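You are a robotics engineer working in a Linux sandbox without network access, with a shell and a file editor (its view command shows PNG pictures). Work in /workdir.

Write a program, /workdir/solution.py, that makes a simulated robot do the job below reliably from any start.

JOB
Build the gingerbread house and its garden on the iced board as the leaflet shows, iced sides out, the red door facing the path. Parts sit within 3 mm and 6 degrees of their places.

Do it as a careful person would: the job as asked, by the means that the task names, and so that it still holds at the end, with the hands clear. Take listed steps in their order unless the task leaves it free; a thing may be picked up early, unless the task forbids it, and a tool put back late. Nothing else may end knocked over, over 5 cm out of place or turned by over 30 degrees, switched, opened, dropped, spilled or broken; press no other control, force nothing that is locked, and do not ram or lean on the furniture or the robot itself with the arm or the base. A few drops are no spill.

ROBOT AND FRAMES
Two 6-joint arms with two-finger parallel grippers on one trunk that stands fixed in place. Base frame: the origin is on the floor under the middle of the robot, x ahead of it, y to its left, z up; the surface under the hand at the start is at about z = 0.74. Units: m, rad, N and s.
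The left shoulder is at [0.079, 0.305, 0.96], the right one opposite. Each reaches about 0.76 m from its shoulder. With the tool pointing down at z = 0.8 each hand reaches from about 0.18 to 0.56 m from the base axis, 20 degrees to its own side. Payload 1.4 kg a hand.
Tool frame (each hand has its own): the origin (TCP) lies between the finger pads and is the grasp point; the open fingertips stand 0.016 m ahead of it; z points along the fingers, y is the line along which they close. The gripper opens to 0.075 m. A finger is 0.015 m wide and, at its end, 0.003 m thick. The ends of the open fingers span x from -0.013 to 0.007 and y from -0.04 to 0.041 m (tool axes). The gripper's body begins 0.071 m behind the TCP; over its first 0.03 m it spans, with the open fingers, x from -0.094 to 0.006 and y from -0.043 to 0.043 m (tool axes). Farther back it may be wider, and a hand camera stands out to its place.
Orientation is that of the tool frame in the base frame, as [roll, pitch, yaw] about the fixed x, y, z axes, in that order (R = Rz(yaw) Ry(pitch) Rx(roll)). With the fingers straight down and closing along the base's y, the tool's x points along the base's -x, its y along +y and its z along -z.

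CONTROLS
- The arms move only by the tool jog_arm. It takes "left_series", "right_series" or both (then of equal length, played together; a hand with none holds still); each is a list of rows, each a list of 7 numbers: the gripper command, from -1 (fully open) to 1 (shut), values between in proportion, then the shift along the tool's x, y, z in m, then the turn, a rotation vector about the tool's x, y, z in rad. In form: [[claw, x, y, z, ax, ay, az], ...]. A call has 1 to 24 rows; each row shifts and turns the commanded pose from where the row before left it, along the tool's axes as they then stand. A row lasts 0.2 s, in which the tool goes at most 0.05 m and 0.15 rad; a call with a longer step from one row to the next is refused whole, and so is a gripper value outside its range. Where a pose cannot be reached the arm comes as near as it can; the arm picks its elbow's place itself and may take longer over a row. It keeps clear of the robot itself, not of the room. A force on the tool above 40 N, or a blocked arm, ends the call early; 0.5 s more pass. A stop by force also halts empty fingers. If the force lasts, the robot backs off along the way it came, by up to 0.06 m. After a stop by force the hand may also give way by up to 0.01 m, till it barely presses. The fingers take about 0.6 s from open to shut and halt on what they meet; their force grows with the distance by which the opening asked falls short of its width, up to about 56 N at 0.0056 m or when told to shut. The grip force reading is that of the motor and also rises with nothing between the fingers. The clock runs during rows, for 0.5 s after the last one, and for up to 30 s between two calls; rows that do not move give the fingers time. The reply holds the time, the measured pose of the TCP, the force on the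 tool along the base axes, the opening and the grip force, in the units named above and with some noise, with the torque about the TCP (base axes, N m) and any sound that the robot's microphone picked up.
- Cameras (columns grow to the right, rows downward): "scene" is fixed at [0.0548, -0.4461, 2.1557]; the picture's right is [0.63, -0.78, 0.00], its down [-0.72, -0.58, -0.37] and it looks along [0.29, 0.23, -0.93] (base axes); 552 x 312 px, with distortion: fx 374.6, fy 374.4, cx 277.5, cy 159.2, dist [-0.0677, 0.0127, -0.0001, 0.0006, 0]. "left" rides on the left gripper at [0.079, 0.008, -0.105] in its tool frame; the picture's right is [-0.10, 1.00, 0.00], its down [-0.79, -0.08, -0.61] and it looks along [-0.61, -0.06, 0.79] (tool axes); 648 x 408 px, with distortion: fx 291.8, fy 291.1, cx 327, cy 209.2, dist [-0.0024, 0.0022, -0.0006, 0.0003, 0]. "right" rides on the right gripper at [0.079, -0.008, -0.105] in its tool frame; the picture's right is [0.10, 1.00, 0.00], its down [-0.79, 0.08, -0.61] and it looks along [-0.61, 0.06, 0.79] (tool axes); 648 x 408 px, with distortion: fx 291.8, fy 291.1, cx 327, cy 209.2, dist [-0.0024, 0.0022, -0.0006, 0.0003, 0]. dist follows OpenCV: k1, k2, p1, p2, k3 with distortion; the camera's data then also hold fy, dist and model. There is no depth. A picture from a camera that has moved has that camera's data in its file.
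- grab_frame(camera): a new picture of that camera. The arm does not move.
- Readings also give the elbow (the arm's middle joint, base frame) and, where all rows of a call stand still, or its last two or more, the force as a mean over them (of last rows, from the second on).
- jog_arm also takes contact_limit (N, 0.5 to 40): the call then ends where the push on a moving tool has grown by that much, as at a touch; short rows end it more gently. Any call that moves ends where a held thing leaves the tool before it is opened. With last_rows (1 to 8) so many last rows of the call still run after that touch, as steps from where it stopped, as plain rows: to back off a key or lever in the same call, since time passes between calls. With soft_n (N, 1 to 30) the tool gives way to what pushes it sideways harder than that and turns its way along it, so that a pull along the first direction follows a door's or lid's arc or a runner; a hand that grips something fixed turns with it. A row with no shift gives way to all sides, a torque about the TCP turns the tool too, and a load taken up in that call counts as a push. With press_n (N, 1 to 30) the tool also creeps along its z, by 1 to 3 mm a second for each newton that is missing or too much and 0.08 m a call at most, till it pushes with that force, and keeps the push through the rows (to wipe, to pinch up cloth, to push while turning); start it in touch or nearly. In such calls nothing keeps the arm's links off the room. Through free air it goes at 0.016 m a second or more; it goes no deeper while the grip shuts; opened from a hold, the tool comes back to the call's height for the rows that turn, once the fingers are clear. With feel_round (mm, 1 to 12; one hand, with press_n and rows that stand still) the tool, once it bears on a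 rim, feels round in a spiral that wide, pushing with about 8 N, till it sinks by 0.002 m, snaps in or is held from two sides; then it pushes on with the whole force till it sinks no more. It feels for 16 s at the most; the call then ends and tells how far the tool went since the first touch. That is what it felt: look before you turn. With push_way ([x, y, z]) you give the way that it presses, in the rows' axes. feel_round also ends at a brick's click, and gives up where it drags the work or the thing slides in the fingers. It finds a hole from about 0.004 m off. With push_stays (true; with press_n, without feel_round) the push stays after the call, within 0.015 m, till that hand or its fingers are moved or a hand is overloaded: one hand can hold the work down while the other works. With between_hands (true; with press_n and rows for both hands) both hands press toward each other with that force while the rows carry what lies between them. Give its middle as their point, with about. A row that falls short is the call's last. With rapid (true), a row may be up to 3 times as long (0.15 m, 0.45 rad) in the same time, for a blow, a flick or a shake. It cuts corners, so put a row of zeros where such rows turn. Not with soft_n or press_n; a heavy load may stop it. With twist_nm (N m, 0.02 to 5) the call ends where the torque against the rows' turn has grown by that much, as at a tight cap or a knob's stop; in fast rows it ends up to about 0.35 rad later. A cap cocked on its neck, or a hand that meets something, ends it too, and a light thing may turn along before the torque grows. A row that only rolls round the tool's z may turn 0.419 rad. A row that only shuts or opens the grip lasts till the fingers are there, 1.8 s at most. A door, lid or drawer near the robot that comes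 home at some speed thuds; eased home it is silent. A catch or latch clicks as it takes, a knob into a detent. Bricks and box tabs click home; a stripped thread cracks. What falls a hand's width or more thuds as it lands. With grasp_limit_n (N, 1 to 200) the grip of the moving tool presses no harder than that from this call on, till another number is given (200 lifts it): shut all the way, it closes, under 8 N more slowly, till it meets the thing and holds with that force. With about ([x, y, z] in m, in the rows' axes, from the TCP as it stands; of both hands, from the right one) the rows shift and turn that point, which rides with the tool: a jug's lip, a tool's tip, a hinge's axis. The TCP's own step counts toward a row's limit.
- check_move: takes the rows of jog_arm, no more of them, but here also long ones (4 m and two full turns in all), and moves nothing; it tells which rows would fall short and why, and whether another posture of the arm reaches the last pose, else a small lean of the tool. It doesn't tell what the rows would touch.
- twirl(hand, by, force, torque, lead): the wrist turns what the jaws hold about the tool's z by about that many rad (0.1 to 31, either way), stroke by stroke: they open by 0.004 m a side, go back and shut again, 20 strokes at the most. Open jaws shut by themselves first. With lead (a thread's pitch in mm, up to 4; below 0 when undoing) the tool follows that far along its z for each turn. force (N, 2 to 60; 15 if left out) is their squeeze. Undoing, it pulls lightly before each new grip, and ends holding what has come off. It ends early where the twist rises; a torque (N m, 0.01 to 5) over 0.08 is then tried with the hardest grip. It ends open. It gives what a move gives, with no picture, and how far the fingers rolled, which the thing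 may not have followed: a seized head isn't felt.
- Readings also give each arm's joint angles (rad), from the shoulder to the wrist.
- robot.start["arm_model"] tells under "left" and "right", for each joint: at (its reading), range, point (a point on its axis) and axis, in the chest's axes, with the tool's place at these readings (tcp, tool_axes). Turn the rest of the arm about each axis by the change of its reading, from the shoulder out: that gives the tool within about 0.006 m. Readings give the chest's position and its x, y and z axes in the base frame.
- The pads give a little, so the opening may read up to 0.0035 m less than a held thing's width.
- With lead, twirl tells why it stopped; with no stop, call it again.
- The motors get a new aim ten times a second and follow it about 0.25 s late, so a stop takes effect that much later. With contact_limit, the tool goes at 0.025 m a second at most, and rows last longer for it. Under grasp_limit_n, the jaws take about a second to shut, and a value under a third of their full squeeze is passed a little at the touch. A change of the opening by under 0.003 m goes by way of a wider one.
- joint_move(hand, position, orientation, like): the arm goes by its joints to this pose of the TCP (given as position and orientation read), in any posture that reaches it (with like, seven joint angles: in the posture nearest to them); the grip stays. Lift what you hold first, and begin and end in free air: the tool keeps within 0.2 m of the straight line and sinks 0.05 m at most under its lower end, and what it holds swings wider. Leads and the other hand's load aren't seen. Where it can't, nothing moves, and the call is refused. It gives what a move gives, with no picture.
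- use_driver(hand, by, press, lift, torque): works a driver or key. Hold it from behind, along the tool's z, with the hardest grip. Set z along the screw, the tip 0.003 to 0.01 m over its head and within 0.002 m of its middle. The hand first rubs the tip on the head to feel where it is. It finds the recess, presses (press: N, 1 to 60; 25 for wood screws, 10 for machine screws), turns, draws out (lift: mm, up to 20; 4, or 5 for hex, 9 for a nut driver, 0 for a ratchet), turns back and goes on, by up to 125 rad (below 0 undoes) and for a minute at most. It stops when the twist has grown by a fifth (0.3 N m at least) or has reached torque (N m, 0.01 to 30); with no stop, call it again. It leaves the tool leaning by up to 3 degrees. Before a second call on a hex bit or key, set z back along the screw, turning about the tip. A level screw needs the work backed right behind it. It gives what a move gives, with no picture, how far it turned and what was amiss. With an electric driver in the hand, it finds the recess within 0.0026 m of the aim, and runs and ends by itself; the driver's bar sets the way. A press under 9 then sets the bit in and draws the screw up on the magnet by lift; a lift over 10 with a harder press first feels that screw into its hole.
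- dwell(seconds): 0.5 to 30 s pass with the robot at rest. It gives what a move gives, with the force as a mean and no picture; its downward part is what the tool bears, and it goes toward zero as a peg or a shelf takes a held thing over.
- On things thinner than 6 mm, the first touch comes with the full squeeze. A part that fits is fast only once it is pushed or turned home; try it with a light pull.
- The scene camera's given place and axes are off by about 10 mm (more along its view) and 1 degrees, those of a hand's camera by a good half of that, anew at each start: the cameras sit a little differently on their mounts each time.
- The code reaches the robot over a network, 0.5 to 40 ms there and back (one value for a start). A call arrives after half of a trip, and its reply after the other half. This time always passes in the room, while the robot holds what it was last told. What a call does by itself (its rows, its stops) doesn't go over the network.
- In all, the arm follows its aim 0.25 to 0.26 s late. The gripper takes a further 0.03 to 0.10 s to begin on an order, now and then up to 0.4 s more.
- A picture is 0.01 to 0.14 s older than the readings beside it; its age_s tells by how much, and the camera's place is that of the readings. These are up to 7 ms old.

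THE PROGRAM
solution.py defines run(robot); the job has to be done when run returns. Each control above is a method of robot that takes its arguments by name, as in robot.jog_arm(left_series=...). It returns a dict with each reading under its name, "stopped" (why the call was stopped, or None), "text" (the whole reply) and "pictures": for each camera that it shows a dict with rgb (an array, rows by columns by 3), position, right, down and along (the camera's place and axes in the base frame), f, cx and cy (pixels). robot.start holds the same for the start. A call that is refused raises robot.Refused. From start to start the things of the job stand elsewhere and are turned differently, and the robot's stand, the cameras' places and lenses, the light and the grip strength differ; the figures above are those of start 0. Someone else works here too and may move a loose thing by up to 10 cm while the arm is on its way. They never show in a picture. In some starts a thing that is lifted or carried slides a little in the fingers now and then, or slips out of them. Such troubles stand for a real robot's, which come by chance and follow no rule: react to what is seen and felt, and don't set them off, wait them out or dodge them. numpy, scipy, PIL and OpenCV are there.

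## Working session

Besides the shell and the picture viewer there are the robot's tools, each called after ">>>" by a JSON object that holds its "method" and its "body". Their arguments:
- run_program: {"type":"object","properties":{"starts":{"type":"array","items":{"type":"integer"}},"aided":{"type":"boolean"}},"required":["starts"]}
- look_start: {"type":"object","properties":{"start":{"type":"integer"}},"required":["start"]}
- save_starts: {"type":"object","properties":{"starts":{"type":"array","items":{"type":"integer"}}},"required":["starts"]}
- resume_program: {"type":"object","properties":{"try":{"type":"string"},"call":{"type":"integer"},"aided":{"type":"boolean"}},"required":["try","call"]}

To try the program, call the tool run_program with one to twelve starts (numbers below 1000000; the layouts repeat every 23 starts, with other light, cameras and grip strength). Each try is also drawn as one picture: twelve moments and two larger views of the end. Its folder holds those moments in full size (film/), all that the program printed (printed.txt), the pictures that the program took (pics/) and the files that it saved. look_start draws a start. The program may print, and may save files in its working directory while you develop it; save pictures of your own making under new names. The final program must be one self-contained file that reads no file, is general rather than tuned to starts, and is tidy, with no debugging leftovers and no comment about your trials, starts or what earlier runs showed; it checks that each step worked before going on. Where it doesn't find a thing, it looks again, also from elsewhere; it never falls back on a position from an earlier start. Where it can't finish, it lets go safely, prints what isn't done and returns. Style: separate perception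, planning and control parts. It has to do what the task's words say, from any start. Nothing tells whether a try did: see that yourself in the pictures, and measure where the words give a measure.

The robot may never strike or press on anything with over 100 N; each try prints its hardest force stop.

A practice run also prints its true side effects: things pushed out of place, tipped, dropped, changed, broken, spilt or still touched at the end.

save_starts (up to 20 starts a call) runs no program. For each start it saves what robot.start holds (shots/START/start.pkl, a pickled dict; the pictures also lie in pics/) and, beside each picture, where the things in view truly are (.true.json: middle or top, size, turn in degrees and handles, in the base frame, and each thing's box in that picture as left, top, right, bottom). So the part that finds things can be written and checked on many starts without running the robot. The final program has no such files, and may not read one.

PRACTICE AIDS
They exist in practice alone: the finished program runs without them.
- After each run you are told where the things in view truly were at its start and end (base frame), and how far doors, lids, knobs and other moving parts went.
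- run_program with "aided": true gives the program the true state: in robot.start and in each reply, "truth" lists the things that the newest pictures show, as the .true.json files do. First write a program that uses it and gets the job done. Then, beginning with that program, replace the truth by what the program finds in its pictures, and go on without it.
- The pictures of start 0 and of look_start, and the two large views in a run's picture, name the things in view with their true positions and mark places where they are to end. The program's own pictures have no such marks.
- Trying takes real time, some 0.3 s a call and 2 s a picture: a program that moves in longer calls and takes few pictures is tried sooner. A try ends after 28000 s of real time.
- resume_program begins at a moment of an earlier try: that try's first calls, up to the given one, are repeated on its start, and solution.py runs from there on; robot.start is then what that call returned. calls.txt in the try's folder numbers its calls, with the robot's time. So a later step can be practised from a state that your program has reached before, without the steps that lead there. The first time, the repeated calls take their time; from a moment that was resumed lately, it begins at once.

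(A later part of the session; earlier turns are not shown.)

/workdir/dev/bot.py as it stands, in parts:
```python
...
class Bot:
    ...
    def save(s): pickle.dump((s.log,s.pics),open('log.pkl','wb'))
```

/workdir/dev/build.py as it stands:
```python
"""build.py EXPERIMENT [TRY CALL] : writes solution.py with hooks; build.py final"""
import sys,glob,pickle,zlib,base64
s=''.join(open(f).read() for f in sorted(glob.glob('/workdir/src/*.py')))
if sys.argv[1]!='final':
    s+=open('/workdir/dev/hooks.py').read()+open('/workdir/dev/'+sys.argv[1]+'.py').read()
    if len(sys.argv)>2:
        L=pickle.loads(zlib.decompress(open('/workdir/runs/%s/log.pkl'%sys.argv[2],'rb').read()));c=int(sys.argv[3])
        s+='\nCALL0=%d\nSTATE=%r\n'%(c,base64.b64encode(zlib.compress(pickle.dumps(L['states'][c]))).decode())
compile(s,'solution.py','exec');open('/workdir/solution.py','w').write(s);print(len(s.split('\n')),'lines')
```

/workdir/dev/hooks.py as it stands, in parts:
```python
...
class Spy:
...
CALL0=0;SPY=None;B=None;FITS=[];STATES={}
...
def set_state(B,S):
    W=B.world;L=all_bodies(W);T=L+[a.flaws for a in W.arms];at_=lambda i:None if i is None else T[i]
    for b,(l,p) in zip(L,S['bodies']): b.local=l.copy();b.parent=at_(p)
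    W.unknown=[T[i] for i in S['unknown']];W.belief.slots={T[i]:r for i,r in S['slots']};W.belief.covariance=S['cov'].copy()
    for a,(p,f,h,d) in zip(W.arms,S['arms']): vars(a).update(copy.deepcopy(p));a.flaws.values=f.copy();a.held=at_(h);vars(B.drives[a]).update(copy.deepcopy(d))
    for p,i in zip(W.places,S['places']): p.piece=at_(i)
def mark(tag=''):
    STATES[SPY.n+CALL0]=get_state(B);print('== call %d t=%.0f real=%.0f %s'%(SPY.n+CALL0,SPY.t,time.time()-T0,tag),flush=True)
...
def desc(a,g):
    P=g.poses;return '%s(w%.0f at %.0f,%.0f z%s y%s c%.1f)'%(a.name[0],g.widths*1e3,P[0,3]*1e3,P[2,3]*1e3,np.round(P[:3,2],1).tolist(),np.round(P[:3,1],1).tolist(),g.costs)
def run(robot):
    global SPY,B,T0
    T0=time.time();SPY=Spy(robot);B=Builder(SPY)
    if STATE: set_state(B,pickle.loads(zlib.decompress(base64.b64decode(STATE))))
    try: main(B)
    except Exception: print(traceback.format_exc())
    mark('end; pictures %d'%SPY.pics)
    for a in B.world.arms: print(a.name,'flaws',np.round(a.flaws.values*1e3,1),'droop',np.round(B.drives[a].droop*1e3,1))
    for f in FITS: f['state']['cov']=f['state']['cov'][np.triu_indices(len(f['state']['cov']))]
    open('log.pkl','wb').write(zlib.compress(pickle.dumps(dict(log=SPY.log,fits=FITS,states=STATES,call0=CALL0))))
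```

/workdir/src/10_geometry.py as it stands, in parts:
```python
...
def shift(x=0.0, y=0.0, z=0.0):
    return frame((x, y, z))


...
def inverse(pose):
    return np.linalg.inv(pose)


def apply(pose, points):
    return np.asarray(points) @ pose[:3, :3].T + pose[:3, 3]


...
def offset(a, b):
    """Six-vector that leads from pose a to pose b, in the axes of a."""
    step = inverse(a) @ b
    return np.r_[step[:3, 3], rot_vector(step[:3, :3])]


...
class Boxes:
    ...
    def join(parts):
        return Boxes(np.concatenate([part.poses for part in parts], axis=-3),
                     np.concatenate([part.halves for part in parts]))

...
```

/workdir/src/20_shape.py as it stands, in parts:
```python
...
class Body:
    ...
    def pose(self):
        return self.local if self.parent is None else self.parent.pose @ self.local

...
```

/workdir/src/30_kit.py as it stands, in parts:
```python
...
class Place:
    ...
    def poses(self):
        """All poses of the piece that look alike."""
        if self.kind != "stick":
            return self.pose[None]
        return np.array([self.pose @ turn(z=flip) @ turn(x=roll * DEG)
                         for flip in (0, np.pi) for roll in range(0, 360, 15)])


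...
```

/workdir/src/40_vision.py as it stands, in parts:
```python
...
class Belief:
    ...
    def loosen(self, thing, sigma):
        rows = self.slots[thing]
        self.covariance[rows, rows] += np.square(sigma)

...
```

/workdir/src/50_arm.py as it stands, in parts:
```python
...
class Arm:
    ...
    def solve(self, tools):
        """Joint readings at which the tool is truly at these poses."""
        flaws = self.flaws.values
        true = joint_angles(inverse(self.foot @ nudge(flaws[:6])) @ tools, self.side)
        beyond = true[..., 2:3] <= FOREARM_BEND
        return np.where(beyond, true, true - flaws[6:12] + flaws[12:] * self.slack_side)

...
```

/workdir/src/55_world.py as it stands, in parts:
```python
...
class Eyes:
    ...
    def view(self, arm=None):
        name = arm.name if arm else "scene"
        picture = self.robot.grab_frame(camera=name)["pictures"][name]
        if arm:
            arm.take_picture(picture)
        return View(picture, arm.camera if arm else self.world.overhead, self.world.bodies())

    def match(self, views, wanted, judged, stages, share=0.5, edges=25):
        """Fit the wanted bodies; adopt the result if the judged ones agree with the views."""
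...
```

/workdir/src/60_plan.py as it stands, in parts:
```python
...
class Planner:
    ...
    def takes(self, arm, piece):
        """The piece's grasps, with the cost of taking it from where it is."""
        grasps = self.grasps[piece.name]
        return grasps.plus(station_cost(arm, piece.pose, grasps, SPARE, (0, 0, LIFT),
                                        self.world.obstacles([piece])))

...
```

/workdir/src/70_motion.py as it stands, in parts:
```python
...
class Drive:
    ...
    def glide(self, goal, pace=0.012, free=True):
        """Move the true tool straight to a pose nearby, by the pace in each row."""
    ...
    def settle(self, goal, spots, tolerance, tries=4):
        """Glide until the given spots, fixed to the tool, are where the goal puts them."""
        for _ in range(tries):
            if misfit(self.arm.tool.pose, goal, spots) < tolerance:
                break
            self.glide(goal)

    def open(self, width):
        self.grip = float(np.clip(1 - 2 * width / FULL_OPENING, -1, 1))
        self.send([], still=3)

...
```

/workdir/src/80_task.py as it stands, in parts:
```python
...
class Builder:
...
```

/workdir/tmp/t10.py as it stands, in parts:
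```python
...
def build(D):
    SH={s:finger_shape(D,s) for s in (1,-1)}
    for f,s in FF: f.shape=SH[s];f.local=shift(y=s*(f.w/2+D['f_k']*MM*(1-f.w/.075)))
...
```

```bash
cd /workdir; head -17 runs/014_start2/printed.txt
```

```text
wig 0.0002 d 0.5 20.3/0.0N/1.1s 11.3/0.0N/1.0s -> 11.3/0.0N/0.8s 11.3/0.1N
wig 0.0002 d 1 20.3/0.0N/0.9s 11.4/0.1N/1.0s -> 9.9/0.1N/1.2s 9.9/0.0N
wig 0.0002 d 1.3 20.2/0.0N/1.0s 11.2/0.1N/0.7s -> 10.0/0.0N/1.2s 10.0/0.1N
wig 0.0002 d 1.6 19.8/0.1N/0.9s 10.8/0.0N/1.0s -> 9.8/0.0N/1.1s 9.8/0.1N
wig 0.0002 d 2 19.6/0.1N/1.0s 11.0/0.1N/0.7s -> 8.7/0.1N/1.3s 8.7/0.1N
wig 0.0002 d 2.5 19.9/0.0N/0.9s 10.7/0.0N/1.0s -> 8.4/0.0N/1.2s 8.4/0.0N
wig 0.0002 d 3 20.1/0.0N/1.0s 11.2/0.1N/0.9s -> 8.0/0.2N/1.3s 8.0/0.0N
wig 0.0002 d 4 19.7/0.1N/0.9s 10.5/0.0N/0.8s -> 6.6/0.1N/1.2s 6.6/0.1N
wig 0.0 d 0.5 20.0/0.0N/0.9s 11.0/0.0N/0.9s -> 11.0/0.0N/0.8s 11.0/0.0N
wig 0.0 d 1 19.7/0.0N/1.0s 10.9/0.0N/0.9s -> 10.9/0.1N/0.7s 10.9/0.0N
wig 0.0 d 1.3 19.7/0.0N/0.9s 10.7/0.0N/0.9s -> 9.7/0.0N/1.3s 9.7/0.1N
wig 0.0 d 1.6 19.7/0.0N/1.0s 10.8/0.0N/0.7s -> 9.0/0.0N/1.2s 9.0/0.0N
wig 0.0 d 2 19.9/0.0N/0.7s 10.8/0.1N/1.0s -> 9.4/0.1N/1.1s 9.4/0.1N
wig 0.0 d 2.5 20.5/0.1N/0.9s 11.5/0.0N/0.8s -> 8.7/0.1N/1.2s 8.7/0.1N
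wig 0.0 d 3 20.2/0.0N/0.7s 10.8/0.2N/0.9s -> 7.7/0.0N/1.2s 7.7/0.1N
wig 0.0 d 4 19.8/0.0N/0.9s 10.5/0.1N/1.0s -> 7.2/0.1N/1.2s 7.2/0.1N
wig 0.002 d 0.5 20.4/0.0N/0.7s 11.4/0.0N/0.9s -> 11.4/0.0N/0.8s 11.4/0.1N
```

```bash
cd /workdir; cat > solution.py <<'E'
import numpy as np
from scipy.spatial.transform import Rotation as Ro
def run(robot):
    def show(tag,r):
        print(tag,r['time'],r['left_grip_width'],r['left_finger_force'],r['left_force'],r['left_position'],[l for l in r['text'].split('\n') if 'heard' in l])
        return 'heard' in r['text']
    show('11',robot.jog_arm(left_series=[[1-2*11/75,0,0,0,0,0,0]]*2))
    r=robot.jog_arm(left_series=[[1,0,0,0,0,0,0]]*3,grasp_limit_n=1);show(1,r)
    up=Ro.from_euler('xyz',r['left_orientation']).inv().apply([0,0,0.007])
    show('lift',robot.jog_arm(left_series=[[1,*up,0,0,0]]*6+[[1,0,0,0,0,0,0]]))
    r=robot.grab_frame(camera='left');print([t for t in r['truth'] if 'door' in t['name']])
    for f in (4,6,7,8,9,10,12,14,16,18,20,23,26,30):
        if show(f,robot.jog_arm(left_series=[[1,0,0,0,0,0,0]]*2,grasp_limit_n=f)): break
    r=robot.grab_frame(camera='left');print([t for t in r['truth'] if 'door' in t['name']])
E
```

```text
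(no output)
```

>>> {"method": "resume_program", "body": {"try": "008_start2", "call": 19, "aided": true}}

```text
start 2: the program ran to its end; ended at 49 s after 7 calls; force stops 0; side effects: gb front broken; bit~0/0 is still touched; bit~0/5 is still touched; picture: runs/015_start2/film.png
truly, at the start (base frame, m): gingerbread door gable middle [0.514, 0.335, 0.806], turned -79.0 degrees; gingerbread window gable middle [0.542, 0.195, 0.806], turned -79.0 degrees; gingerbread side wall middle [0.408, 0.313, 0.775], turned -79.0 degrees; gingerbread side wall middle [0.436, 0.174, 0.775], turned -79.0 degrees; gingerbread roof panel middle [0.461, 0.324, 0.79], turned -79.0 degrees; gingerbread roof panel middle [0.489, 0.185, 0.79], turned -79.0 degrees; peppermint stick middle [0.53, -0.442, 0.771], turned -8.0 degrees; tall gingerbread tree middle [0.49, -0.358, 0.791], turned -98.0 degrees; small gingerbread tree middle [0.481, -0.432, 0.781], turned -98.0 degrees; gingerbread fence middle [0.437, -0.349, 0.769], turned -98.0 degrees; gingerbread fence middle [0.427, -0.427, 0.769], turned -98.0 degrees; candy cane middle [0.418, -0.491, 0.784], turned -98.0 degrees; candy cane middle [0.47, -0.508, 0.784], turned -98.0 degrees; wall panel rack middle [0.475, 0.254, 0.749], turned -79.0 degrees; garden piece rack middle [0.478, -0.435, 0.755], turned -98.0 degrees
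truly, at the end (base frame, m): gingerbread door gable middle [-7.75, -0.25, -59.952], turned -79.0 degrees; gingerbread window gable middle [0.542, 0.195, 0.806], turned -79.0 degrees; gingerbread side wall middle [0.408, 0.313, 0.775], turned -79.0 degrees; gingerbread side wall middle [0.436, 0.174, 0.775], turned -79.0 degrees; gingerbread roof panel middle [0.461, 0.324, 0.79], turned -79.0 degrees; gingerbread roof panel middle [0.489, 0.185, 0.79], turned -79.0 degrees; peppermint stick middle [0.53, -0.442, 0.771], turned -8.0 degrees; tall gingerbread tree middle [0.49, -0.358, 0.791], turned -98.0 degrees; small gingerbread tree middle [0.481, -0.432, 0.781], turned -98.0 degrees; gingerbread fence middle [0.437, -0.349, 0.769], turned -98.0 degrees; gingerbread fence middle [0.427, -0.427, 0.769], turned -98.0 degrees; candy cane middle [0.418, -0.491, 0.784], turned -98.0 degrees; candy cane middle [0.47, -0.508, 0.784], turned -98.0 degrees; wall panel rack middle [0.475, 0.254, 0.749], turned -79.0 degrees; garden piece rack middle [0.478, -0.435, 0.755], turned -98.0 degrees
11 43.1 0.0111 0.0 [-0.9, -0.6, -0.4] [0.5133, 0.3542, 0.8266] []
1 44.5 0.0071 3.4 [-0.1, 0.5, -0.4] [0.5135, 0.3545, 0.8267] []
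lift 46.4 0.0071 3.4 [-0.1, 0.2, -1.3] [0.5131, 0.3537, 0.8639] []
[{'name': 'gingerbread door gable', 'centre': [0.514, 0.335, 0.844], 'size': [0.116, 0.007, 0.119], 'yaw': -79.0, 'tilt': 0, 'foot_top_z': [0.784, 0.903]}]
4 47.4 0.0071 3.0 [-0.1, -0.1, -0.7] [0.5137, 0.3537, 0.8647] []
6 48.9 0.0056 9.1 [0.2, -0.3, -1.3] [0.5137, 0.3537, 0.8648] ['heard: crash']
[{'name': 'gingerbread door gable', 'centre': [-7.75, -0.25, -59.952], 'size': [0.116, 0.007, 0.119], 'yaw': -79.0, 'tilt': 0, 'foot_top_z': [-60.011, -59.892]}]
```

```bash
cd /workdir; cat > solution.py <<'E'
import numpy as np
def run(robot):
    T=[robot.start['time']]
    def go(w,n=1):
        r=robot.jog_arm(left_series=[[1-2*w/75,0,0,0,0,0,0]]*n);dt=r['time']-T[0];T[0]=r['time']
        return r['left_grip_width']*1e3,r['left_finger_force'],dt,'heard' in r['text']
    for target in np.arange(7.2,4,-0.2):
        s='%.1f: '%target
        for k in range(6):
            a=go(12);e=a[0]-12
            b=go(target-e)
            s+='(e%.1f %.1f %.1fN %.1fs) '%(e,*b[:3])
            if a[3] or b[3]: print(s,'BROKE',a[3],b[3]);return
        print(s)
E
```

```text
(no output)
```

>>> {"method": "resume_program", "body": {"try": "008_start2", "call": 19}}

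```text
start 2: the program ran to its end; ended at 92 s after 52 calls; force stops 0; side effects: gb front broken; picture: runs/016_start2/film.png
truly, at the start (base frame, m): gingerbread door gable middle [0.514, 0.335, 0.806], turned -79.0 degrees; gingerbread window gable middle [0.542, 0.195, 0.806], turned -79.0 degrees; gingerbread side wall middle [0.408, 0.313, 0.775], turned -79.0 degrees; gingerbread side wall middle [0.436, 0.174, 0.775], turned -79.0 degrees; gingerbread roof panel middle [0.461, 0.324, 0.79], turned -79.0 degrees; gingerbread roof panel middle [0.489, 0.185, 0.79], turned -79.0 degrees; peppermint stick middle [0.53, -0.442, 0.771], turned -8.0 degrees; tall gingerbread tree middle [0.49, -0.358, 0.791], turned -98.0 degrees; small gingerbread tree middle [0.481, -0.432, 0.781], turned -98.0 degrees; gingerbread fence middle [0.437, -0.349, 0.769], turned -98.0 degrees; gingerbread fence middle [0.427, -0.427, 0.769], turned -98.0 degrees; candy cane middle [0.418, -0.491, 0.784], turned -98.0 degrees; candy cane middle [0.47, -0.508, 0.784], turned -98.0 degrees; wall panel rack middle [0.475, 0.254, 0.749], turned -79.0 degrees; garden piece rack middle [0.478, -0.435, 0.755], turned -98.0 degrees
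truly, at the end (base frame, m): gingerbread door gable middle [-7.75, -0.25, -59.952], turned -79.0 degrees; gingerbread window gable middle [0.542, 0.195, 0.806], turned -79.0 degrees; gingerbread side wall middle [0.408, 0.313, 0.775], turned -79.0 degrees; gingerbread side wall middle [0.437, 0.174, 0.775], turned -79.0 degrees; gingerbread roof panel middle [0.461, 0.324, 0.79], turned -79.0 degrees; gingerbread roof panel middle [0.49, 0.185, 0.79], turned -79.0 degrees; peppermint stick middle [0.53, -0.442, 0.771], turned -8.0 degrees; tall gingerbread tree middle [0.49, -0.358, 0.791], turned -98.0 degrees; small gingerbread tree middle [0.481, -0.432, 0.781], turned -98.0 degrees; gingerbread fence middle [0.437, -0.349, 0.769], turned -98.0 degrees; gingerbread fence middle [0.427, -0.427, 0.769], turned -98.0 degrees; candy cane middle [0.418, -0.491, 0.784], turned -98.0 degrees; candy cane middle [0.47, -0.508, 0.784], turned -98.0 degrees; wall panel rack middle [0.475, 0.254, 0.749], turned -79.0 degrees; garden piece rack middle [0.478, -0.435, 0.755], turned -98.0 degrees
7.2: (e0.1 7.1 3.4N 0.9s) (e-0.1 7.9 0.1N 1.0s) (e0.0 6.8 0.5N 1.0s) (e-0.2 7.0 0.0N 0.9s) (e0.0 8.1 0.0N 0.7s) (e0.2 6.8 4.8N 1.0s) 
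7.0: (e0.3 6.7 6.0N 0.8s) (e0.1 6.8 0.7N 0.9s) (e-0.2 7.0 0.3N 0.9s) (e0.1 6.6 4.9N 0.7s) (e-0.2 7.8 0.1N 0.8s) (e-0.3 7.6 0.0N 1.0s) 
6.8: (e-0.2 7.6 0.0N 0.9s) (e0.3 6.9 1.6N 5.5s) (e0.3 6.8 5.3N 0.7s) (e0.1 6.8 6.4N 1.0s) (e0.2 7.1 5.8N 0.9s) (e-0.1 7.2 0.4N 0.9s) 
6.6: (e-0.1 6.8 5.3N 0.7s) (e-0.1 7.0 6.0N 0.7s) (e-0.1 7.2 6.0N 1.0s) (e-0.1 7.1 6.7N 0.9s) (e-0.2 7.7 0.1N 0.9s) (e-0.3 7.6 0.1N 0.7s) 
6.4: (e-0.4 7.1 0.7N 0.8s) (e0.1 7.3 0.2N 1.2s)  BROKE False True
```

```bash
cd /workdir; cat > solution.py <<'E'
import numpy as np,pickle
def run(robot):
    T=[robot.start['time']];L=[]
    def go(w,n=1,**k):
        r=robot.jog_arm(right_series=[[1-2*w/75,0,0,0,0,0,0]]*n,**k);dt=r['time']-T[0];T[0]=r['time']
        return r['right_grip_width']*1e3,r['right_finger_force'],dt
    for s in (12,20):
        for w in np.arange(8.5,4.4,-0.1):
            a=go(s);b=go(w);L.append((s,w)+a+b)
    for k in range(30):
        a=go(12);b=go(6.7);L.append((-12,6.7)+a+b)
    np.save('grip.npy',np.array(L))
E
```

```text
(no output)
```

>>> {"method": "resume_program", "body": {"try": "008_start2", "call": 19}}

```text
start 2: the program ran to its end; ended at 247 s after 224 calls; force stops 0; side effects: none; picture: runs/017_start2/film.png
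truly, at the start (base frame, m): gingerbread door gable middle [0.514, 0.335, 0.806], turned -79.0 degrees; gingerbread window gable middle [0.542, 0.195, 0.806], turned -79.0 degrees; gingerbread side wall middle [0.408, 0.313, 0.775], turned -79.0 degrees; gingerbread side wall middle [0.436, 0.174, 0.775], turned -79.0 degrees; gingerbread roof panel middle [0.461, 0.324, 0.79], turned -79.0 degrees; gingerbread roof panel middle [0.489, 0.185, 0.79], turned -79.0 degrees; peppermint stick middle [0.53, -0.442, 0.771], turned -8.0 degrees; tall gingerbread tree middle [0.49, -0.358, 0.791], turned -98.0 degrees; small gingerbread tree middle [0.481, -0.432, 0.781], turned -98.0 degrees; gingerbread fence middle [0.437, -0.349, 0.769], turned -98.0 degrees; gingerbread fence middle [0.427, -0.427, 0.769], turned -98.0 degrees; candy cane middle [0.418, -0.491, 0.784], turned -98.0 degrees; candy cane middle [0.47, -0.508, 0.784], turned -98.0 degrees; wall panel rack middle [0.475, 0.254, 0.749], turned -79.0 degrees; garden piece rack middle [0.478, -0.435, 0.755], turned -98.0 degrees
truly, at the end (base frame, m): gingerbread door gable middle [0.514, 0.335, 0.806], turned -79.0 degrees; gingerbread window gable middle [0.542, 0.195, 0.806], turned -79.0 degrees; gingerbread side wall middle [0.408, 0.313, 0.775], turned -79.0 degrees; gingerbread side wall middle [0.436, 0.174, 0.775], turned -79.0 degrees; gingerbread roof panel middle [0.461, 0.324, 0.79], turned -79.0 degrees; gingerbread roof panel middle [0.489, 0.185, 0.79], turned -79.0 degrees; peppermint stick middle [0.53, -0.442, 0.771], turned -8.0 degrees; tall gingerbread tree middle [0.49, -0.358, 0.791], turned -98.0 degrees; small gingerbread tree middle [0.481, -0.432, 0.781], turned -98.0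 degrees; gingerbread fence middle [0.437, -0.349, 0.769], turned -98.0 degrees; gingerbread fence middle [0.427, -0.427, 0.769], turned -98.0 degrees; candy cane middle [0.418, -0.491, 0.784], turned -98.0 degrees; candy cane middle [0.47, -0.508, 0.784], turned -98.0 degrees; wall panel rack middle [0.475, 0.254, 0.749], turned -79.0 degrees; garden piece rack middle [0.478, -0.435, 0.755], turned -98.0 degrees
```

```bash
cd /workdir; cat dev/plot.py; python3 -c "
import numpy as np
L=np.load('runs/017_start2/grip.npy')
for s in (12,20,-12):
    print(s,' '.join('%.1f:%.1f>%.1f(%.1f)'%(r[1],r[2],r[5],r[7]) for r in L[L[:,0]==s]))
    M=L[L[:,0]==s];e0=M[:,2]-abs(s);e1=M[:,5]-M[:,1];print('sd',e0.std(),e1.mean(),e1.std(),np.corrcoef(e0,e1)[0,1],np.corrcoef(e1[:-1],e0[1:])[0,1])
"
```

```text
import numpy as np,cv2
COL=[(200,80,0),(0,120,255),(0,150,0),(0,0,200),(150,0,150),(0,0,0)]
def panel(series,w=700,h=170,title='',lines=True):
    I=np.full((h,w,3),255,np.uint8)
    S=[(np.arange(len(s)),np.asarray(s)) if not isinstance(s,tuple) else (np.asarray(s[0]),np.asarray(s[1])) for s in series]
    x0=min(s[0].min() for s in S);x1=max(s[0].max() for s in S);y0=min(s[1].min() for s in S);y1=max(s[1].max() for s in S)
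    f=lambda x,y:(int(55+(x-x0)/(x1-x0+1e-12)*(w-65)),int(h-14-(y-y0)/(y1-y0+1e-12)*(h-24)))
    for y in np.linspace(y0,y1,5):
        cv2.line(I,f(x0,y),f(x1,y),(225,225,225));cv2.putText(I,'%.3g'%y,(0,f(x0,y)[1]+4),0,0.38,(0,0,0))
    for x in np.linspace(x0,x1,5): cv2.putText(I,'%.3g'%x,(f(x,y0)[0]-15,h-2),0,0.38,(0,0,0))
    for k,(X,Y) in enumerate(S):
        P=[f(x,y) for x,y in zip(X,Y)]
        if lines: cv2.polylines(I,[np.array(P)],False,COL[k%6],1,cv2.LINE_AA)
        for p in P: cv2.circle(I,p,2,COL[k%6],-1)
    cv2.putText(I,title,(60,12),0,0.45,(0,0,0))
    return I
def grid(P,cols,out):
    while len(P)%cols: P.append(P[0]*0+255)
    cv2.imwrite(out,np.vstack([np.hstack(P[i:i+cols]) for i in range(0,len(P),cols)]))
12 8.5:12.3>8.1(0.8) 8.4:12.3>8.7(0.8) 8.3:11.6>9.3(1.2) 8.2:12.2>8.5(1.0) 8.1:11.6>9.3(1.3) 8.0:12.2>8.4(0.9) 7.9:12.1>8.5(0.7) 7.8:12.3>9.1(0.7) 7.7:11.7>7.5(1.2) 7.6:11.9>7.5(1.0) 7.5:11.6>7.3(1.0) 7.4:12.4>6.8(0.9) 7.3:11.7>7.5(0.7) 7.2:11.7>7.7(1.3) 7.1:11.7>7.6(1.0) 7.0:12.3>6.6(0.9) 6.9:11.5>7.1(0.9) 6.8:11.8>6.3(0.7) 6.7:12.3>6.3(0.8) 6.6:12.5>6.9(1.0) 6.5:11.8>5.9(0.9) 6.4:11.6>7.1(0.9) 6.3:12.3>6.5(0.7) 6.2:12.6>6.7(1.0) 6.1:11.9>6.0(1.0) 6.0:12.2>5.8(0.9) 5.9:11.9>5.1(0.7) 5.8:11.8>4.9(0.8) 5.7:12.3>6.5(1.0) 5.6:12.4>6.6(0.9) 5.5:11.5>5.0(0.9) 5.4:11.9>6.0(0.7) 5.3:12.3>4.1(1.0) 5.2:12.2>4.8(1.0) 5.1:11.5>5.5(0.9) 5.0:12.4>4.9(0.7) 4.9:11.6>5.5(0.7) 4.8:12.4>4.8(1.0) 4.7:11.8>5.7(0.9) 4.6:11.6>4.8(0.9) 4.5:12.0>3.8(0.7)
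sd 0.327883265888899 0.10975609756096835 0.5995139812234014 -0.09517751649727133 0.03827126556060557
20 8.5:19.9>8.1(1.0) 8.4:20.6>8.6(1.0) 8.3:20.5>8.9(0.9) 8.2:19.9>7.9(0.9) 8.1:20.0>8.1(0.8) 8.0:20.1>7.6(1.0) 7.9:19.5>7.6(0.9) 7.8:19.7>7.3(0.9) 7.7:20.4>8.8(0.9) 7.6:19.6>7.0(1.0) 7.5:20.4>8.5(1.0) 7.4:20.4>6.9(0.9) 7.3:19.7>7.7(0.9) 7.2:19.9>7.2(0.9) 7.1:20.4>6.8(1.0) 7.0:19.6>7.0(0.9) 6.9:20.0>6.3(0.9) 6.8:20.5>6.5(0.7) 6.7:19.4>7.3(0.9) 6.6:20.2>6.4(1.0) 6.5:20.4>6.8(0.9) 6.4:19.4>5.5(0.9) 6.3:20.5>6.9(0.7) 6.2:19.8>5.9(1.0) 6.1:20.0>5.8(1.0) 6.0:19.9>5.5(0.9) 5.9:19.5>5.3(0.9) 5.8:20.3>6.1(1.0) 5.7:20.5>6.4(1.0) 5.6:20.0>5.5(0.9) 5.5:20.4>4.7(1.3) 5.4:19.7>5.1(0.9) 5.3:20.2>6.3(1.0) 5.2:20.6>4.6(1.0) 5.1:19.3>5.0(0.9) 5.0:20.0>4.2(0.9) 4.9:20.5>4.5(1.0) 4.8:19.5>5.0(1.0) 4.7:20.2>3.8(1.0) 4.6:20.1>4.4(0.9) 4.5:20.0>4.4(0.9)
sd 0.3740067154483674 -0.10487804878049493 0.5193575860628894 0.2495384235379576 0.04251211003757212
-12 6.7:11.6>7.2(0.8) 6.7:12.0>6.4(0.8) 6.7:12.3>6.6(0.9) 6.7:11.6>7.3(0.9) 6.7:12.1>6.7(1.1) 6.7:12.1>6.0(1.0) 6.7:12.1>6.5(1.0) 6.7:12.4>6.9(0.9) 6.7:11.5>7.6(0.7) 6.7:11.6>7.3(0.8) 6.7:12.3>6.6(1.0) 6.7:12.4>7.1(1.0) 6.7:12.3>6.0(0.9) 6.7:11.6>5.8(0.9) 6.7:12.0>7.5(0.8) 6.7:11.7>7.4(0.8) 6.7:11.9>6.5(0.9) 6.7:12.4>6.6(0.9) 6.7:11.8>5.7(0.9) 6.7:11.6>7.6(1.0) 6.7:12.3>6.9(1.0) 6.7:11.8>5.9(0.9) 6.7:12.0>6.1(0.7) 6.7:12.2>5.9(0.8) 6.7:12.0>6.0(1.0) 6.7:11.8>7.8(0.9) 6.7:11.3>7.2(0.9) 6.7:12.2>6.5(0.9) 6.7:11.4>6.9(1.0) 6.7:11.9>6.0(1.0)
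sd 0.31474857690967706 -0.016666666666666934 0.6083219177011095 -0.33251778055329273 -0.061841332256191
```

```bash
cd /workdir; cat > solution.py <<'E'
import numpy as np,pickle
def run(robot):
    T=[robot.start['time']];L=[];P=[]
    def go(w,n=1,**k):
        r=robot.jog_arm(right_series=[[1-2*w/75,0,0,0,0,0,0]]*n,**k);dt=r['time']-T[0]
        robot.dwell(seconds=0.5)
        P.append(robot.grab_frame(camera='right')['pictures']['right']['rgb'])
        q=robot.dwell(seconds=0.5);T[0]=q['time']
        L.append((w,r['right_grip_width']*1e3,q['right_grip_width']*1e3,r['right_finger_force'],dt))
    for k in range(26):
        go(12);go(6.7)
    for k in range(10):
        go(20);go(11);go(6.7)
    np.save('grip.npy',np.array(L))
E
```

```text
(no output)
```

>>> {"method": "resume_program", "body": {"try": "008_start2", "call": 19}}

```text
start 2: the program ran to its end; ended at 286 s after 328 calls; force stops 0; side effects: none; picture: runs/018_start2/film.png
truly, at the start (base frame, m): gingerbread door gable middle [0.514, 0.335, 0.806], turned -79.0 degrees; gingerbread window gable middle [0.542, 0.195, 0.806], turned -79.0 degrees; gingerbread side wall middle [0.408, 0.313, 0.775], turned -79.0 degrees; gingerbread side wall middle [0.436, 0.174, 0.775], turned -79.0 degrees; gingerbread roof panel middle [0.461, 0.324, 0.79], turned -79.0 degrees; gingerbread roof panel middle [0.489, 0.185, 0.79], turned -79.0 degrees; peppermint stick middle [0.53, -0.442, 0.771], turned -8.0 degrees; tall gingerbread tree middle [0.49, -0.358, 0.791], turned -98.0 degrees; small gingerbread tree middle [0.481, -0.432, 0.781], turned -98.0 degrees; gingerbread fence middle [0.437, -0.349, 0.769], turned -98.0 degrees; gingerbread fence middle [0.427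, -0.427, 0.769], turned -98.0 degrees; candy cane middle [0.418, -0.491, 0.784], turned -98.0 degrees; candy cane middle [0.47, -0.508, 0.784], turned -98.0 degrees; wall panel rack middle [0.475, 0.254, 0.749], turned -79.0 degrees; garden piece rack middle [0.478, -0.435, 0.755], turned -98.0 degrees
truly, at the end (base frame, m): gingerbread door gable middle [0.514, 0.335, 0.806], turned -79.0 degrees; gingerbread window gable middle [0.542, 0.195, 0.806], turned -79.0 degrees; gingerbread side wall middle [0.408, 0.313, 0.775], turned -79.0 degrees; gingerbread side wall middle [0.436, 0.174, 0.775], turned -79.0 degrees; gingerbread roof panel middle [0.461, 0.324, 0.79], turned -79.0 degrees; gingerbread roof panel middle [0.489, 0.185, 0.79], turned -79.0 degrees; peppermint stick middle [0.53, -0.442, 0.771], turned -8.0 degrees; tall gingerbread tree middle [0.49, -0.358, 0.791], turned -98.0 degrees; small gingerbread tree middle [0.481, -0.432, 0.781], turned -98.0 degrees; gingerbread fence middle [0.437, -0.349, 0.769], turned -98.0 degrees; gingerbread fence middle [0.427, -0.427, 0.769], turned -98.0 degrees; candy cane middle [0.418, -0.491, 0.784], turned -98.0 degrees; candy cane middle [0.47, -0.508, 0.784], turned -98.0 degrees; wall panel rack middle [0.475, 0.254, 0.749], turned -79.0 degrees; garden piece rack middle [0.478, -0.435, 0.755], turned -98.0 degrees
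```

```bash
cd /workdir; cat > tmp/g1.py <<'E'
import numpy as np,cv2,glob,sys
sys.path.insert(0,'dev');from plot import *
L=np.load('runs/018_start2/grip.npy');F=sorted(glob.glob('runs/018_start2/pics/*right.png'));print(len(F),len(L))
I=np.array([cv2.imread(f)[::-1,::-1].astype(float).mean(2) for f in F])
cv2.imwrite('tmp/b.png',np.hstack([I[0],I[1]]))
np.save('tmp/I.npy',I.astype(np.float32))
print(np.abs(L[:,1]-L[:,2]).max())
E
python3 tmp/g1.py
```

```text
82 82
0.0[ WARN:0@1.128] global loadsave.cpp:1063 imwrite_ Unsupported depth image for selected encoder is fallbacked to CV_8U.
```

View /workdir/tmp/b.png

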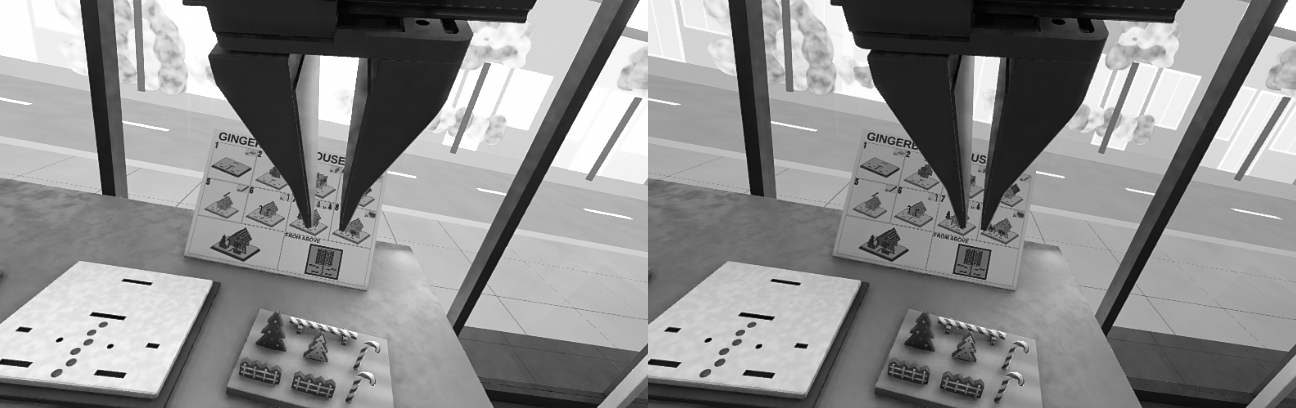

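```bash
cd /workdir; cat > tmp/g2.py <<'E'
import numpy as np,cv2,sys
sys.path.insert(0,'dev');from plot import *
L=np.load('runs/018_start2/grip.npy');I=np.load('tmp/I.npy')
def edge(row,x0,x1,sg):
    p=row[x0:x1][::sg];lo=np.median(row[265:275]) if sg>0 else np.median(row[400:410])
    k=np.argmax(p<lo+30)
    # last bright before a long dark run
    d=(p<lo+30).astype(int);k=[i for i in range(len(d)-8) if d[i:i+8].all()][0]
    hi=p[k-4];lo=p[k+3]
    return k-4+np.clip((p[k-4:k+4]-lo)/(hi-lo),0,1).sum()
W=[];C=[]
for im in I:
    a=np.mean([edge(im[r],190,290,1) for r in range(104,124)]);b=np.mean([edge(im[r],380,480,-1) for r in range(104,124)])
    W.append(-a-b);C.append(a-b)
W=np.array(W);c=np.polyfit(W,L[:,1],1);T=np.polyval(c,W);print(c,(T-L[:,1]).std(),np.std(C))
for k in range(0,52,2): print('%.2f(%.1f) > %.2f(%.1f)  close %.2f  open %.2f'%(T[k],L[k,1],T[k+1],L[k+1,1],T[k]-T[k+1],T[k+2]-T[k+1]))
for k in range(52,82,3): print(np.round(T[k:k+3],2),L[k:k+3,1],np.round(np.diff(T[k:k+3]),2),L[k:k+3,4])
E
python3 tmp/g2.py
```

```text
[ 0.28402165 37.91437596] 0.1622385944673834 1.5540045
12.34(12.3) > 6.70(6.7)  close 5.64  open 5.00
11.70(11.8) > 7.40(7.3)  close 4.31  open 5.01
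12.40(12.2) > 6.77(6.8)  close 5.63  open 5.00
11.77(11.6) > 7.52(8.0)  close 4.25  open 4.01
11.52(11.5) > 7.02(6.9)  close 4.51  open 5.00
12.02(11.9) > 6.01(6.1)  close 6.01  open 6.01
12.02(11.9) > 6.03(5.9)  close 5.99  open 6.01
12.05(12.1) > 6.06(6.2)  close 5.98  open 6.00
12.07(12.3) > 6.11(6.3)  close 5.96  open 6.02
12.13(12.3) > 6.22(6.2)  close 5.90  open 5.99
12.21(12.0) > 6.42(6.3)  close 5.79  open 6.02
12.44(12.5) > 6.85(6.9)  close 5.59  open 5.00
11.85(11.6) > 7.68(7.7)  close 4.17  open 4.01
11.68(11.5) > 6.67(6.9)  close 5.01  open 5.01
11.68(11.8) > 7.33(7.4)  close 4.35  open 4.99
12.32(12.5) > 6.63(6.6)  close 5.69  open 4.98
11.62(11.7) > 7.27(7.4)  close 4.34  open 4.98
12.26(12.2) > 6.49(6.3)  close 5.77  open 6.00
12.49(12.4) > 6.98(6.9)  close 5.51  open 5.01
11.99(11.9) > 5.93(6.1)  close 6.05  open 6.01
11.95(12.1) > 5.86(5.8)  close 6.08  open 6.00
11.87(11.8) > 5.71(5.7)  close 6.16  open 5.99
11.70(11.7) > 7.43(7.6)  close 4.27  open 5.00
12.42(12.5) > 6.82(6.7)  close 5.60  open 5.01
11.83(12.0) > 7.63(7.5)  close 4.20  open 3.98
11.61(11.9) > 7.23(7.3)  close 4.38  open 12.95
[20.18 11.21  6.4 ] [20.1 11.2  6.3] [-8.97 -4.81] [0.9 0.9 1. ]
[20.37 11.41  6.8 ] [20.4 11.4  6.6] [-8.96 -4.61] [0.9 0.9 0.8]
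[19.77 10.8   7.55] [19.6 10.6  7.6] [-8.96 -3.25] [0.9 0.9 1.2]
[19.52 10.55  7.04] [19.5 10.5  7.3] [-8.97 -3.51] [0.7 0.9 1.2]
[20.   11.02  6.06] [20.  11.1  6.1] [-8.98 -4.97] [0.7 0.9 1. ]
[20.02 11.04  6.09] [19.9 11.3  5.9] [-8.97 -4.95] [0.9 1.  0.7]
[20.05 11.1   6.18] [20.2 11.1  6.4] [-8.95 -4.92] [0.9 1.  0.7]
[20.14 11.18  6.34] [20.3 11.3  6. ] [-8.97 -4.84] [0.9 1.  0.7]
[20.31 11.33  6.66] [20.2 11.1  6.1] [-8.98 -4.67] [0.9 1.  0.7]
[19.63 10.66  6.09] [19.8 10.5  6.3] [-8.97 -4.58] [0.9 1.  0.9]
```

```bash
cd /workdir; cat > solution.py <<'E'
import numpy as np
S=0.995
def run(robot):
    T=[robot.start['time']]
    def go(w,n=1):
        r=robot.jog_arm(left_series=[[1-2*w/75,0,0,0,0,0,0]]*n);dt=r['time']-T[0];T[0]=r['time']
        return r['left_grip_width']*1e3,r['left_finger_force'],dt,'heard' in r['text']
    def phase(n):
        R=np.array([go(w)[0] for w in (17,13)*n]);k=np.round((R-R[-1])/4/S)*4
        x=R-k*S
        for _ in range(3):
            m=np.median(x);x=x-np.round((x-m)/S)*S
        return x.mean(),x.std()
    best=3.0
    for trial in range(40):
        a,sd=phase(2)
        C=2*(a-S*np.arange(3,9))-10;F=5.6*(7.3-C);i=np.argmin(np.abs(F-best-1))
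        if not best-1<F[i]<best+3.5: go(8.8);continue
        a,sd=phase(6)
        C=2*(a-S*np.arange(3,9))-10;F=5.6*(7.3-C);i=np.argmin(np.abs(F-best-1))
        if not best-0.5<F[i]<best+2.2: go(8.8);continue
        b=go(C[i]);print('start %.2f sd %.2f ctrl %.2f predicted %.1f got'%(a,sd,C[i],F[i]),b)
        if b[3]: return
        best=max(best,b[1])
E
```

```text
(no output)
```

>>> {"method": "resume_program", "body": {"try": "008_start2", "call": 19}}

```text
start 2: the program ran to its end; ended at 58 s after 17 calls; force stops 0; side effects: gb front broken; picture: runs/019_start2/film.png
truly, at the start (base frame, m): gingerbread door gable middle [0.514, 0.335, 0.806], turned -79.0 degrees; gingerbread window gable middle [0.542, 0.195, 0.806], turned -79.0 degrees; gingerbread side wall middle [0.408, 0.313, 0.775], turned -79.0 degrees; gingerbread side wall middle [0.436, 0.174, 0.775], turned -79.0 degrees; gingerbread roof panel middle [0.461, 0.324, 0.79], turned -79.0 degrees; gingerbread roof panel middle [0.489, 0.185, 0.79], turned -79.0 degrees; peppermint stick middle [0.53, -0.442, 0.771], turned -8.0 degrees; tall gingerbread tree middle [0.49, -0.358, 0.791], turned -98.0 degrees; small gingerbread tree middle [0.481, -0.432, 0.781], turned -98.0 degrees; gingerbread fence middle [0.437, -0.349, 0.769], turned -98.0 degrees; gingerbread fence middle [0.427, -0.427, 0.769], turned -98.0 degrees; candy cane middle [0.418, -0.491, 0.784], turned -98.0 degrees; candy cane middle [0.47, -0.508, 0.784], turned -98.0 degrees; wall panel rack middle [0.475, 0.254, 0.749], turned -79.0 degrees; garden piece rack middle [0.478, -0.435, 0.755], turned -98.0 degrees
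truly, at the end (base frame, m): gingerbread door gable middle [-7.75, -0.25, -59.952], turned -79.0 degrees; gingerbread window gable middle [0.542, 0.196, 0.806], turned -79.0 degrees; gingerbread side wall middle [0.409, 0.313, 0.775], turned -79.0 degrees; gingerbread side wall middle [0.437, 0.174, 0.775], turned -79.0 degrees; gingerbread roof panel middle [0.461, 0.324, 0.79], turned -79.0 degrees; gingerbread roof panel middle [0.49, 0.185, 0.79], turned -79.0 degrees; peppermint stick middle [0.53, -0.442, 0.771], turned -8.0 degrees; tall gingerbread tree middle [0.49, -0.358, 0.791], turned -98.0 degrees; small gingerbread tree middle [0.481, -0.432, 0.781], turned -98.0 degrees; gingerbread fence middle [0.437, -0.349, 0.769], turned -98.0 degrees; gingerbread fence middle [0.427, -0.427, 0.769], turned -98.0 degrees; candy cane middle [0.418, -0.491, 0.784], turned -98.0 degrees; candy cane middle [0.47, -0.508, 0.784], turned -98.0 degrees; wall panel rack middle [0.476, 0.255, 0.749], turned -79.0 degrees; garden piece rack middle [0.478, -0.435, 0.755], turned -98.0 degrees
start 13.20 sd 0.19 ctrl 6.45 predicted 4.7 got (20.8, 0.1, 1.1999999999999957, True)
```

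```bash
cd /workdir; ls runs/019_start2 runs/016_start2; tail -3 runs/019_start2/calls.txt; sed -n 44,50p runs/016_start2/calls.txt; python3 -c "
import cv2,numpy as np
a=cv2.imread('runs/019_start2/film.png');b=cv2.imread('runs/016_start2/film.png');c=cv2.imread('runs/012_start2/film.png')
cv2.imwrite('tmp/a.png',np.hstack([x[600:,:640][60:300,0:400] for x in (a,b,c)]))"
```

```text
runs/016_start2:
calls.txt
film
film.png
printed.txt
solution.py

runs/019_start2:
calls.txt
film
film.png
printed.txt
solution.py
34 56.4 s jog_arm
35 57.1 s jog_arm
36 58.3 s jog_arm
44 64.4 s jog_arm
45 65.3 s jog_arm
46 66.1 s jog_arm
47 71.6 s jog_arm
48 72.6 s jog_arm
49 73.3 s jog_arm
50 74.2 s jog_arm
```

View /workdir/runs/019_start2/film.png

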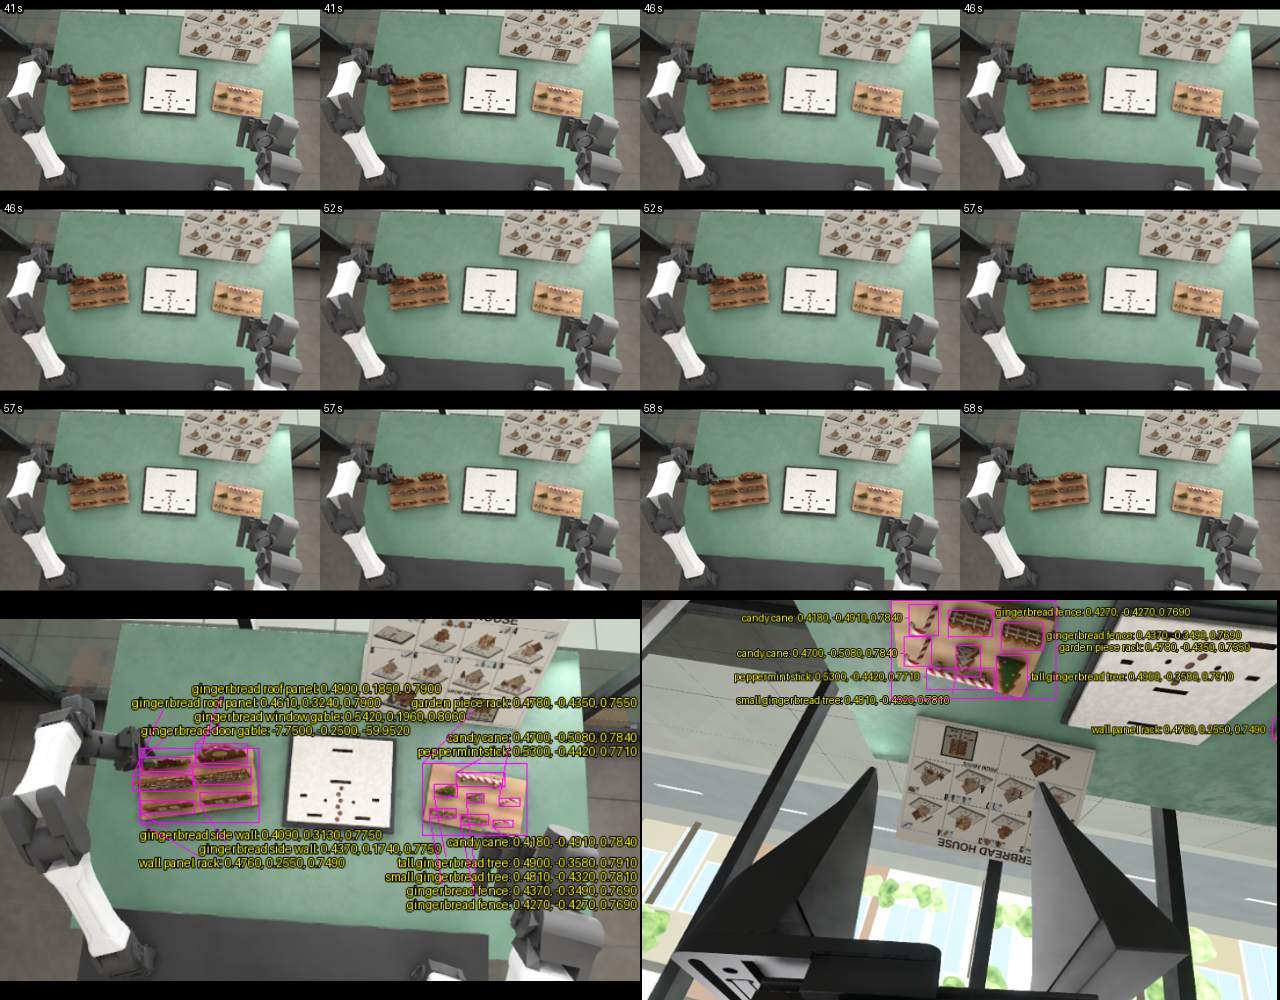

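```bash
cd /workdir; cat > dev/x2.py <<'E'
def approach(B,arm,piece,grasp):
    W=B.world;D=B.drives[arm];members=W.on(piece.parent)
    D.open(float(grasp.openings))
    B.go(arm,arm.solve(piece.pose@grasp.poses@shift(z=-STAND_OFF)))
    W.belief.loosen(piece.parent,(0.002,0.002,0,0,0,0.01))
    B.eyes.match([B.eyes.view(arm)],members,members,NORMAL)
    D.settle(piece.pose@grasp.poses@shift(z=-STAND_OFF),PADS,0.0015,2)
    D.glide(piece.pose@grasp.poses)
    B.eyes.match([B.eyes.view(arm)],members,members,FINE)
    D.settle(piece.pose@grasp.poses,PADS,0.001)
    print('  grasp offset',offset(grasp.poses,inverse(piece.pose)@arm.tool.pose)*1e3)
def main(B):
    global VERBOSE
    VERBOSE=False
    W=B.world;arm=W.arms[1];p=W.pieces[10]
    G=B.planner.takes(arm,p);g=G[G.costs.argmin()];print(desc(arm,g))
    approach(B,arm,p,g);mark('at cane')
    T=[SPY.t]
    def go(w,n=1,**k):
        r=SPY.jog_arm(right_series=[[1-2*w/75,0,0,0,0,0,0]]*n,**k);dt=r['time']-T[0];T[0]=r['time']
        return r['right_grip_width']*1e3,r['right_finger_force'],dt,'heard' in r['text']
    for ask in np.r_[np.repeat(np.arange(8.2,5.0,-0.3),5),4.5,4,3.5,3,2,1,0]:
        a=go(14);b=go(ask);print('%.1f: %.1f > %.1f %.1fN %.1fs |'%(ask,a[0],*b[:3]),end=' ')
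        if a[3] or b[3]: print('BROKE');return
E
python3 dev/build.py x2 008_start2 10
```

```text
1906 lines
```

>>> {"method": "resume_program", "body": {"try": "008_start2", "call": 10}}

```text
start 2: the program crashed; ended at 29 s after 0 calls; force stops 0; side effects: none; picture: runs/020_start2/film.png
truly, at the start (base frame, m): gingerbread door gable middle [0.514, 0.335, 0.806], turned -79.0 degrees; gingerbread window gable middle [0.542, 0.195, 0.806], turned -79.0 degrees; gingerbread side wall middle [0.408, 0.313, 0.775], turned -79.0 degrees; gingerbread side wall middle [0.436, 0.174, 0.775], turned -79.0 degrees; gingerbread roof panel middle [0.461, 0.324, 0.79], turned -79.0 degrees; gingerbread roof panel middle [0.489, 0.185, 0.79], turned -79.0 degrees; peppermint stick middle [0.53, -0.442, 0.771], turned -8.0 degrees; tall gingerbread tree middle [0.49, -0.358, 0.791], turned -98.0 degrees; small gingerbread tree middle [0.481, -0.432, 0.781], turned -98.0 degrees; gingerbread fence middle [0.437, -0.349, 0.769], turned -98.0 degrees; gingerbread fence middle [0.427, -0.427, 0.769], turned -98.0 degrees; candy cane middle [0.418, -0.491, 0.784], turned -98.0 degrees; candy cane middle [0.47, -0.508, 0.784], turned -98.0 degrees; wall panel rack middle [0.475, 0.254, 0.749], turned -79.0 degrees; garden piece rack middle [0.478, -0.435, 0.755], turned -98.0 degrees
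truly, at the end (base frame, m): gingerbread door gable middle [0.514, 0.335, 0.806], turned -79.0 degrees; gingerbread window gable middle [0.542, 0.195, 0.806], turned -79.0 degrees; gingerbread side wall middle [0.408, 0.313, 0.775], turned -79.0 degrees; gingerbread side wall middle [0.436, 0.174, 0.775], turned -79.0 degrees; gingerbread roof panel middle [0.461, 0.324, 0.79], turned -79.0 degrees; gingerbread roof panel middle [0.489, 0.185, 0.79], turned -79.0 degrees; peppermint stick middle [0.53, -0.442, 0.771], turned -8.0 degrees; tall gingerbread tree middle [0.49, -0.358, 0.791], turned -98.0 degrees; small gingerbread tree middle [0.481, -0.432, 0.781], turned -98.0 degrees; gingerbread fence middle [0.437, -0.349, 0.769], turned -98.0 degrees; gingerbread fence middle [0.427, -0.427, 0.769], turned -98.0 degrees; candy cane middle [0.418, -0.491, 0.784], turned -98.0 degrees; candy cane middle [0.47, -0.508, 0.784], turned -98.0 degrees; garden piece rack middle [0.478, -0.435, 0.755], turned -98.0 degrees; wall panel rack middle [0.475, 0.254, 0.749], turned -79.0 degrees
Traceback (most recent call last):
  File "solution.py", line 1871, in run
    T0=time.time();SPY=Spy(robot);B=Builder(SPY)
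                                    ~~~~~~~^^^^^
  File "solution.py", line 1767, in __init__
    self.world = World(robot.start)
                 ~~~~~^^^^^^^^^^^^^
  File "solution.py", line 1274, in __init__
    self.arms = [Arm(name, start, self.belief) for name in SIDES]
                 ~~~^^^^^^^^^^^^^^^^^^^^^^^^^^
  File "solution.py", line 1164, in __init__
    self.mount = inverse(read) @ read_camera(start["pictures"][name])
                                             ~~~~~~~~~~~~~~~~~^^^^^^
KeyError: 'left'
```

```bash
cd /workdir; cat > dev/build.py <<'E'
"""build.py EXPERIMENT [TRY CALL] : writes solution.py with hooks; build.py final"""
import sys,glob,pickle,zlib,base64
s=''.join(open(f).read() for f in sorted(glob.glob('/workdir/src/*.py')))
if sys.argv[1]!='final':
    s+=open('/workdir/dev/hooks.py').read()+open('/workdir/dev/'+sys.argv[1]+'.py').read()
    if len(sys.argv)>2:
        L=pickle.loads(zlib.decompress(open('/workdir/runs/%s/log.pkl'%sys.argv[2],'rb').read()));c=int(sys.argv[3])
        st=L.get('start')
        if st is None:
            st=pickle.load(open('/workdir/shots/%s/start.pkl'%sys.argv[2].split('start')[1],'rb'))
            for p in st['pictures'].values(): p['rgb']=p['rgb'].shape
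        s+='\nCALL0=%d\nSTATE=%r\n'%(c,base64.b64encode(zlib.compress(pickle.dumps((st,L['states'][c])))).decode())
compile(s,'solution.py','exec');open('/workdir/solution.py','w').write(s);print(len(s.split('\n')),'lines')
E
python3 - <<'E'
s=open('/workdir/dev/hooks.py').read()
s=s.replace("""    T0=time.time();SPY=Spy(robot);B=Builder(SPY)
    if STATE: set_state(B,pickle.loads(zlib.decompress(base64.b64decode(STATE))))
""","""    T0=time.time();SPY=Spy(robot)
    if STATE:
        SPY.start,state=pickle.loads(zlib.decompress(base64.b64decode(STATE)));SPY.t=robot.start.get('time',0)
        for p in SPY.start['pictures'].values(): p['rgb']=np.zeros(p['rgb'],np.uint8)
    START=dict(SPY.start,pictures={c:dict(p,rgb=p['rgb'].shape) for c,p in SPY.start['pictures'].items()})
    B=Builder(SPY)
    if STATE: set_state(B,state)
""").replace("call0=CALL0)","call0=CALL0,start=START)")
open('/workdir/dev/hooks.py','w').write(s)
E
python3 dev/build.py x2 008_start2 10
```

```text
1911 lines
```

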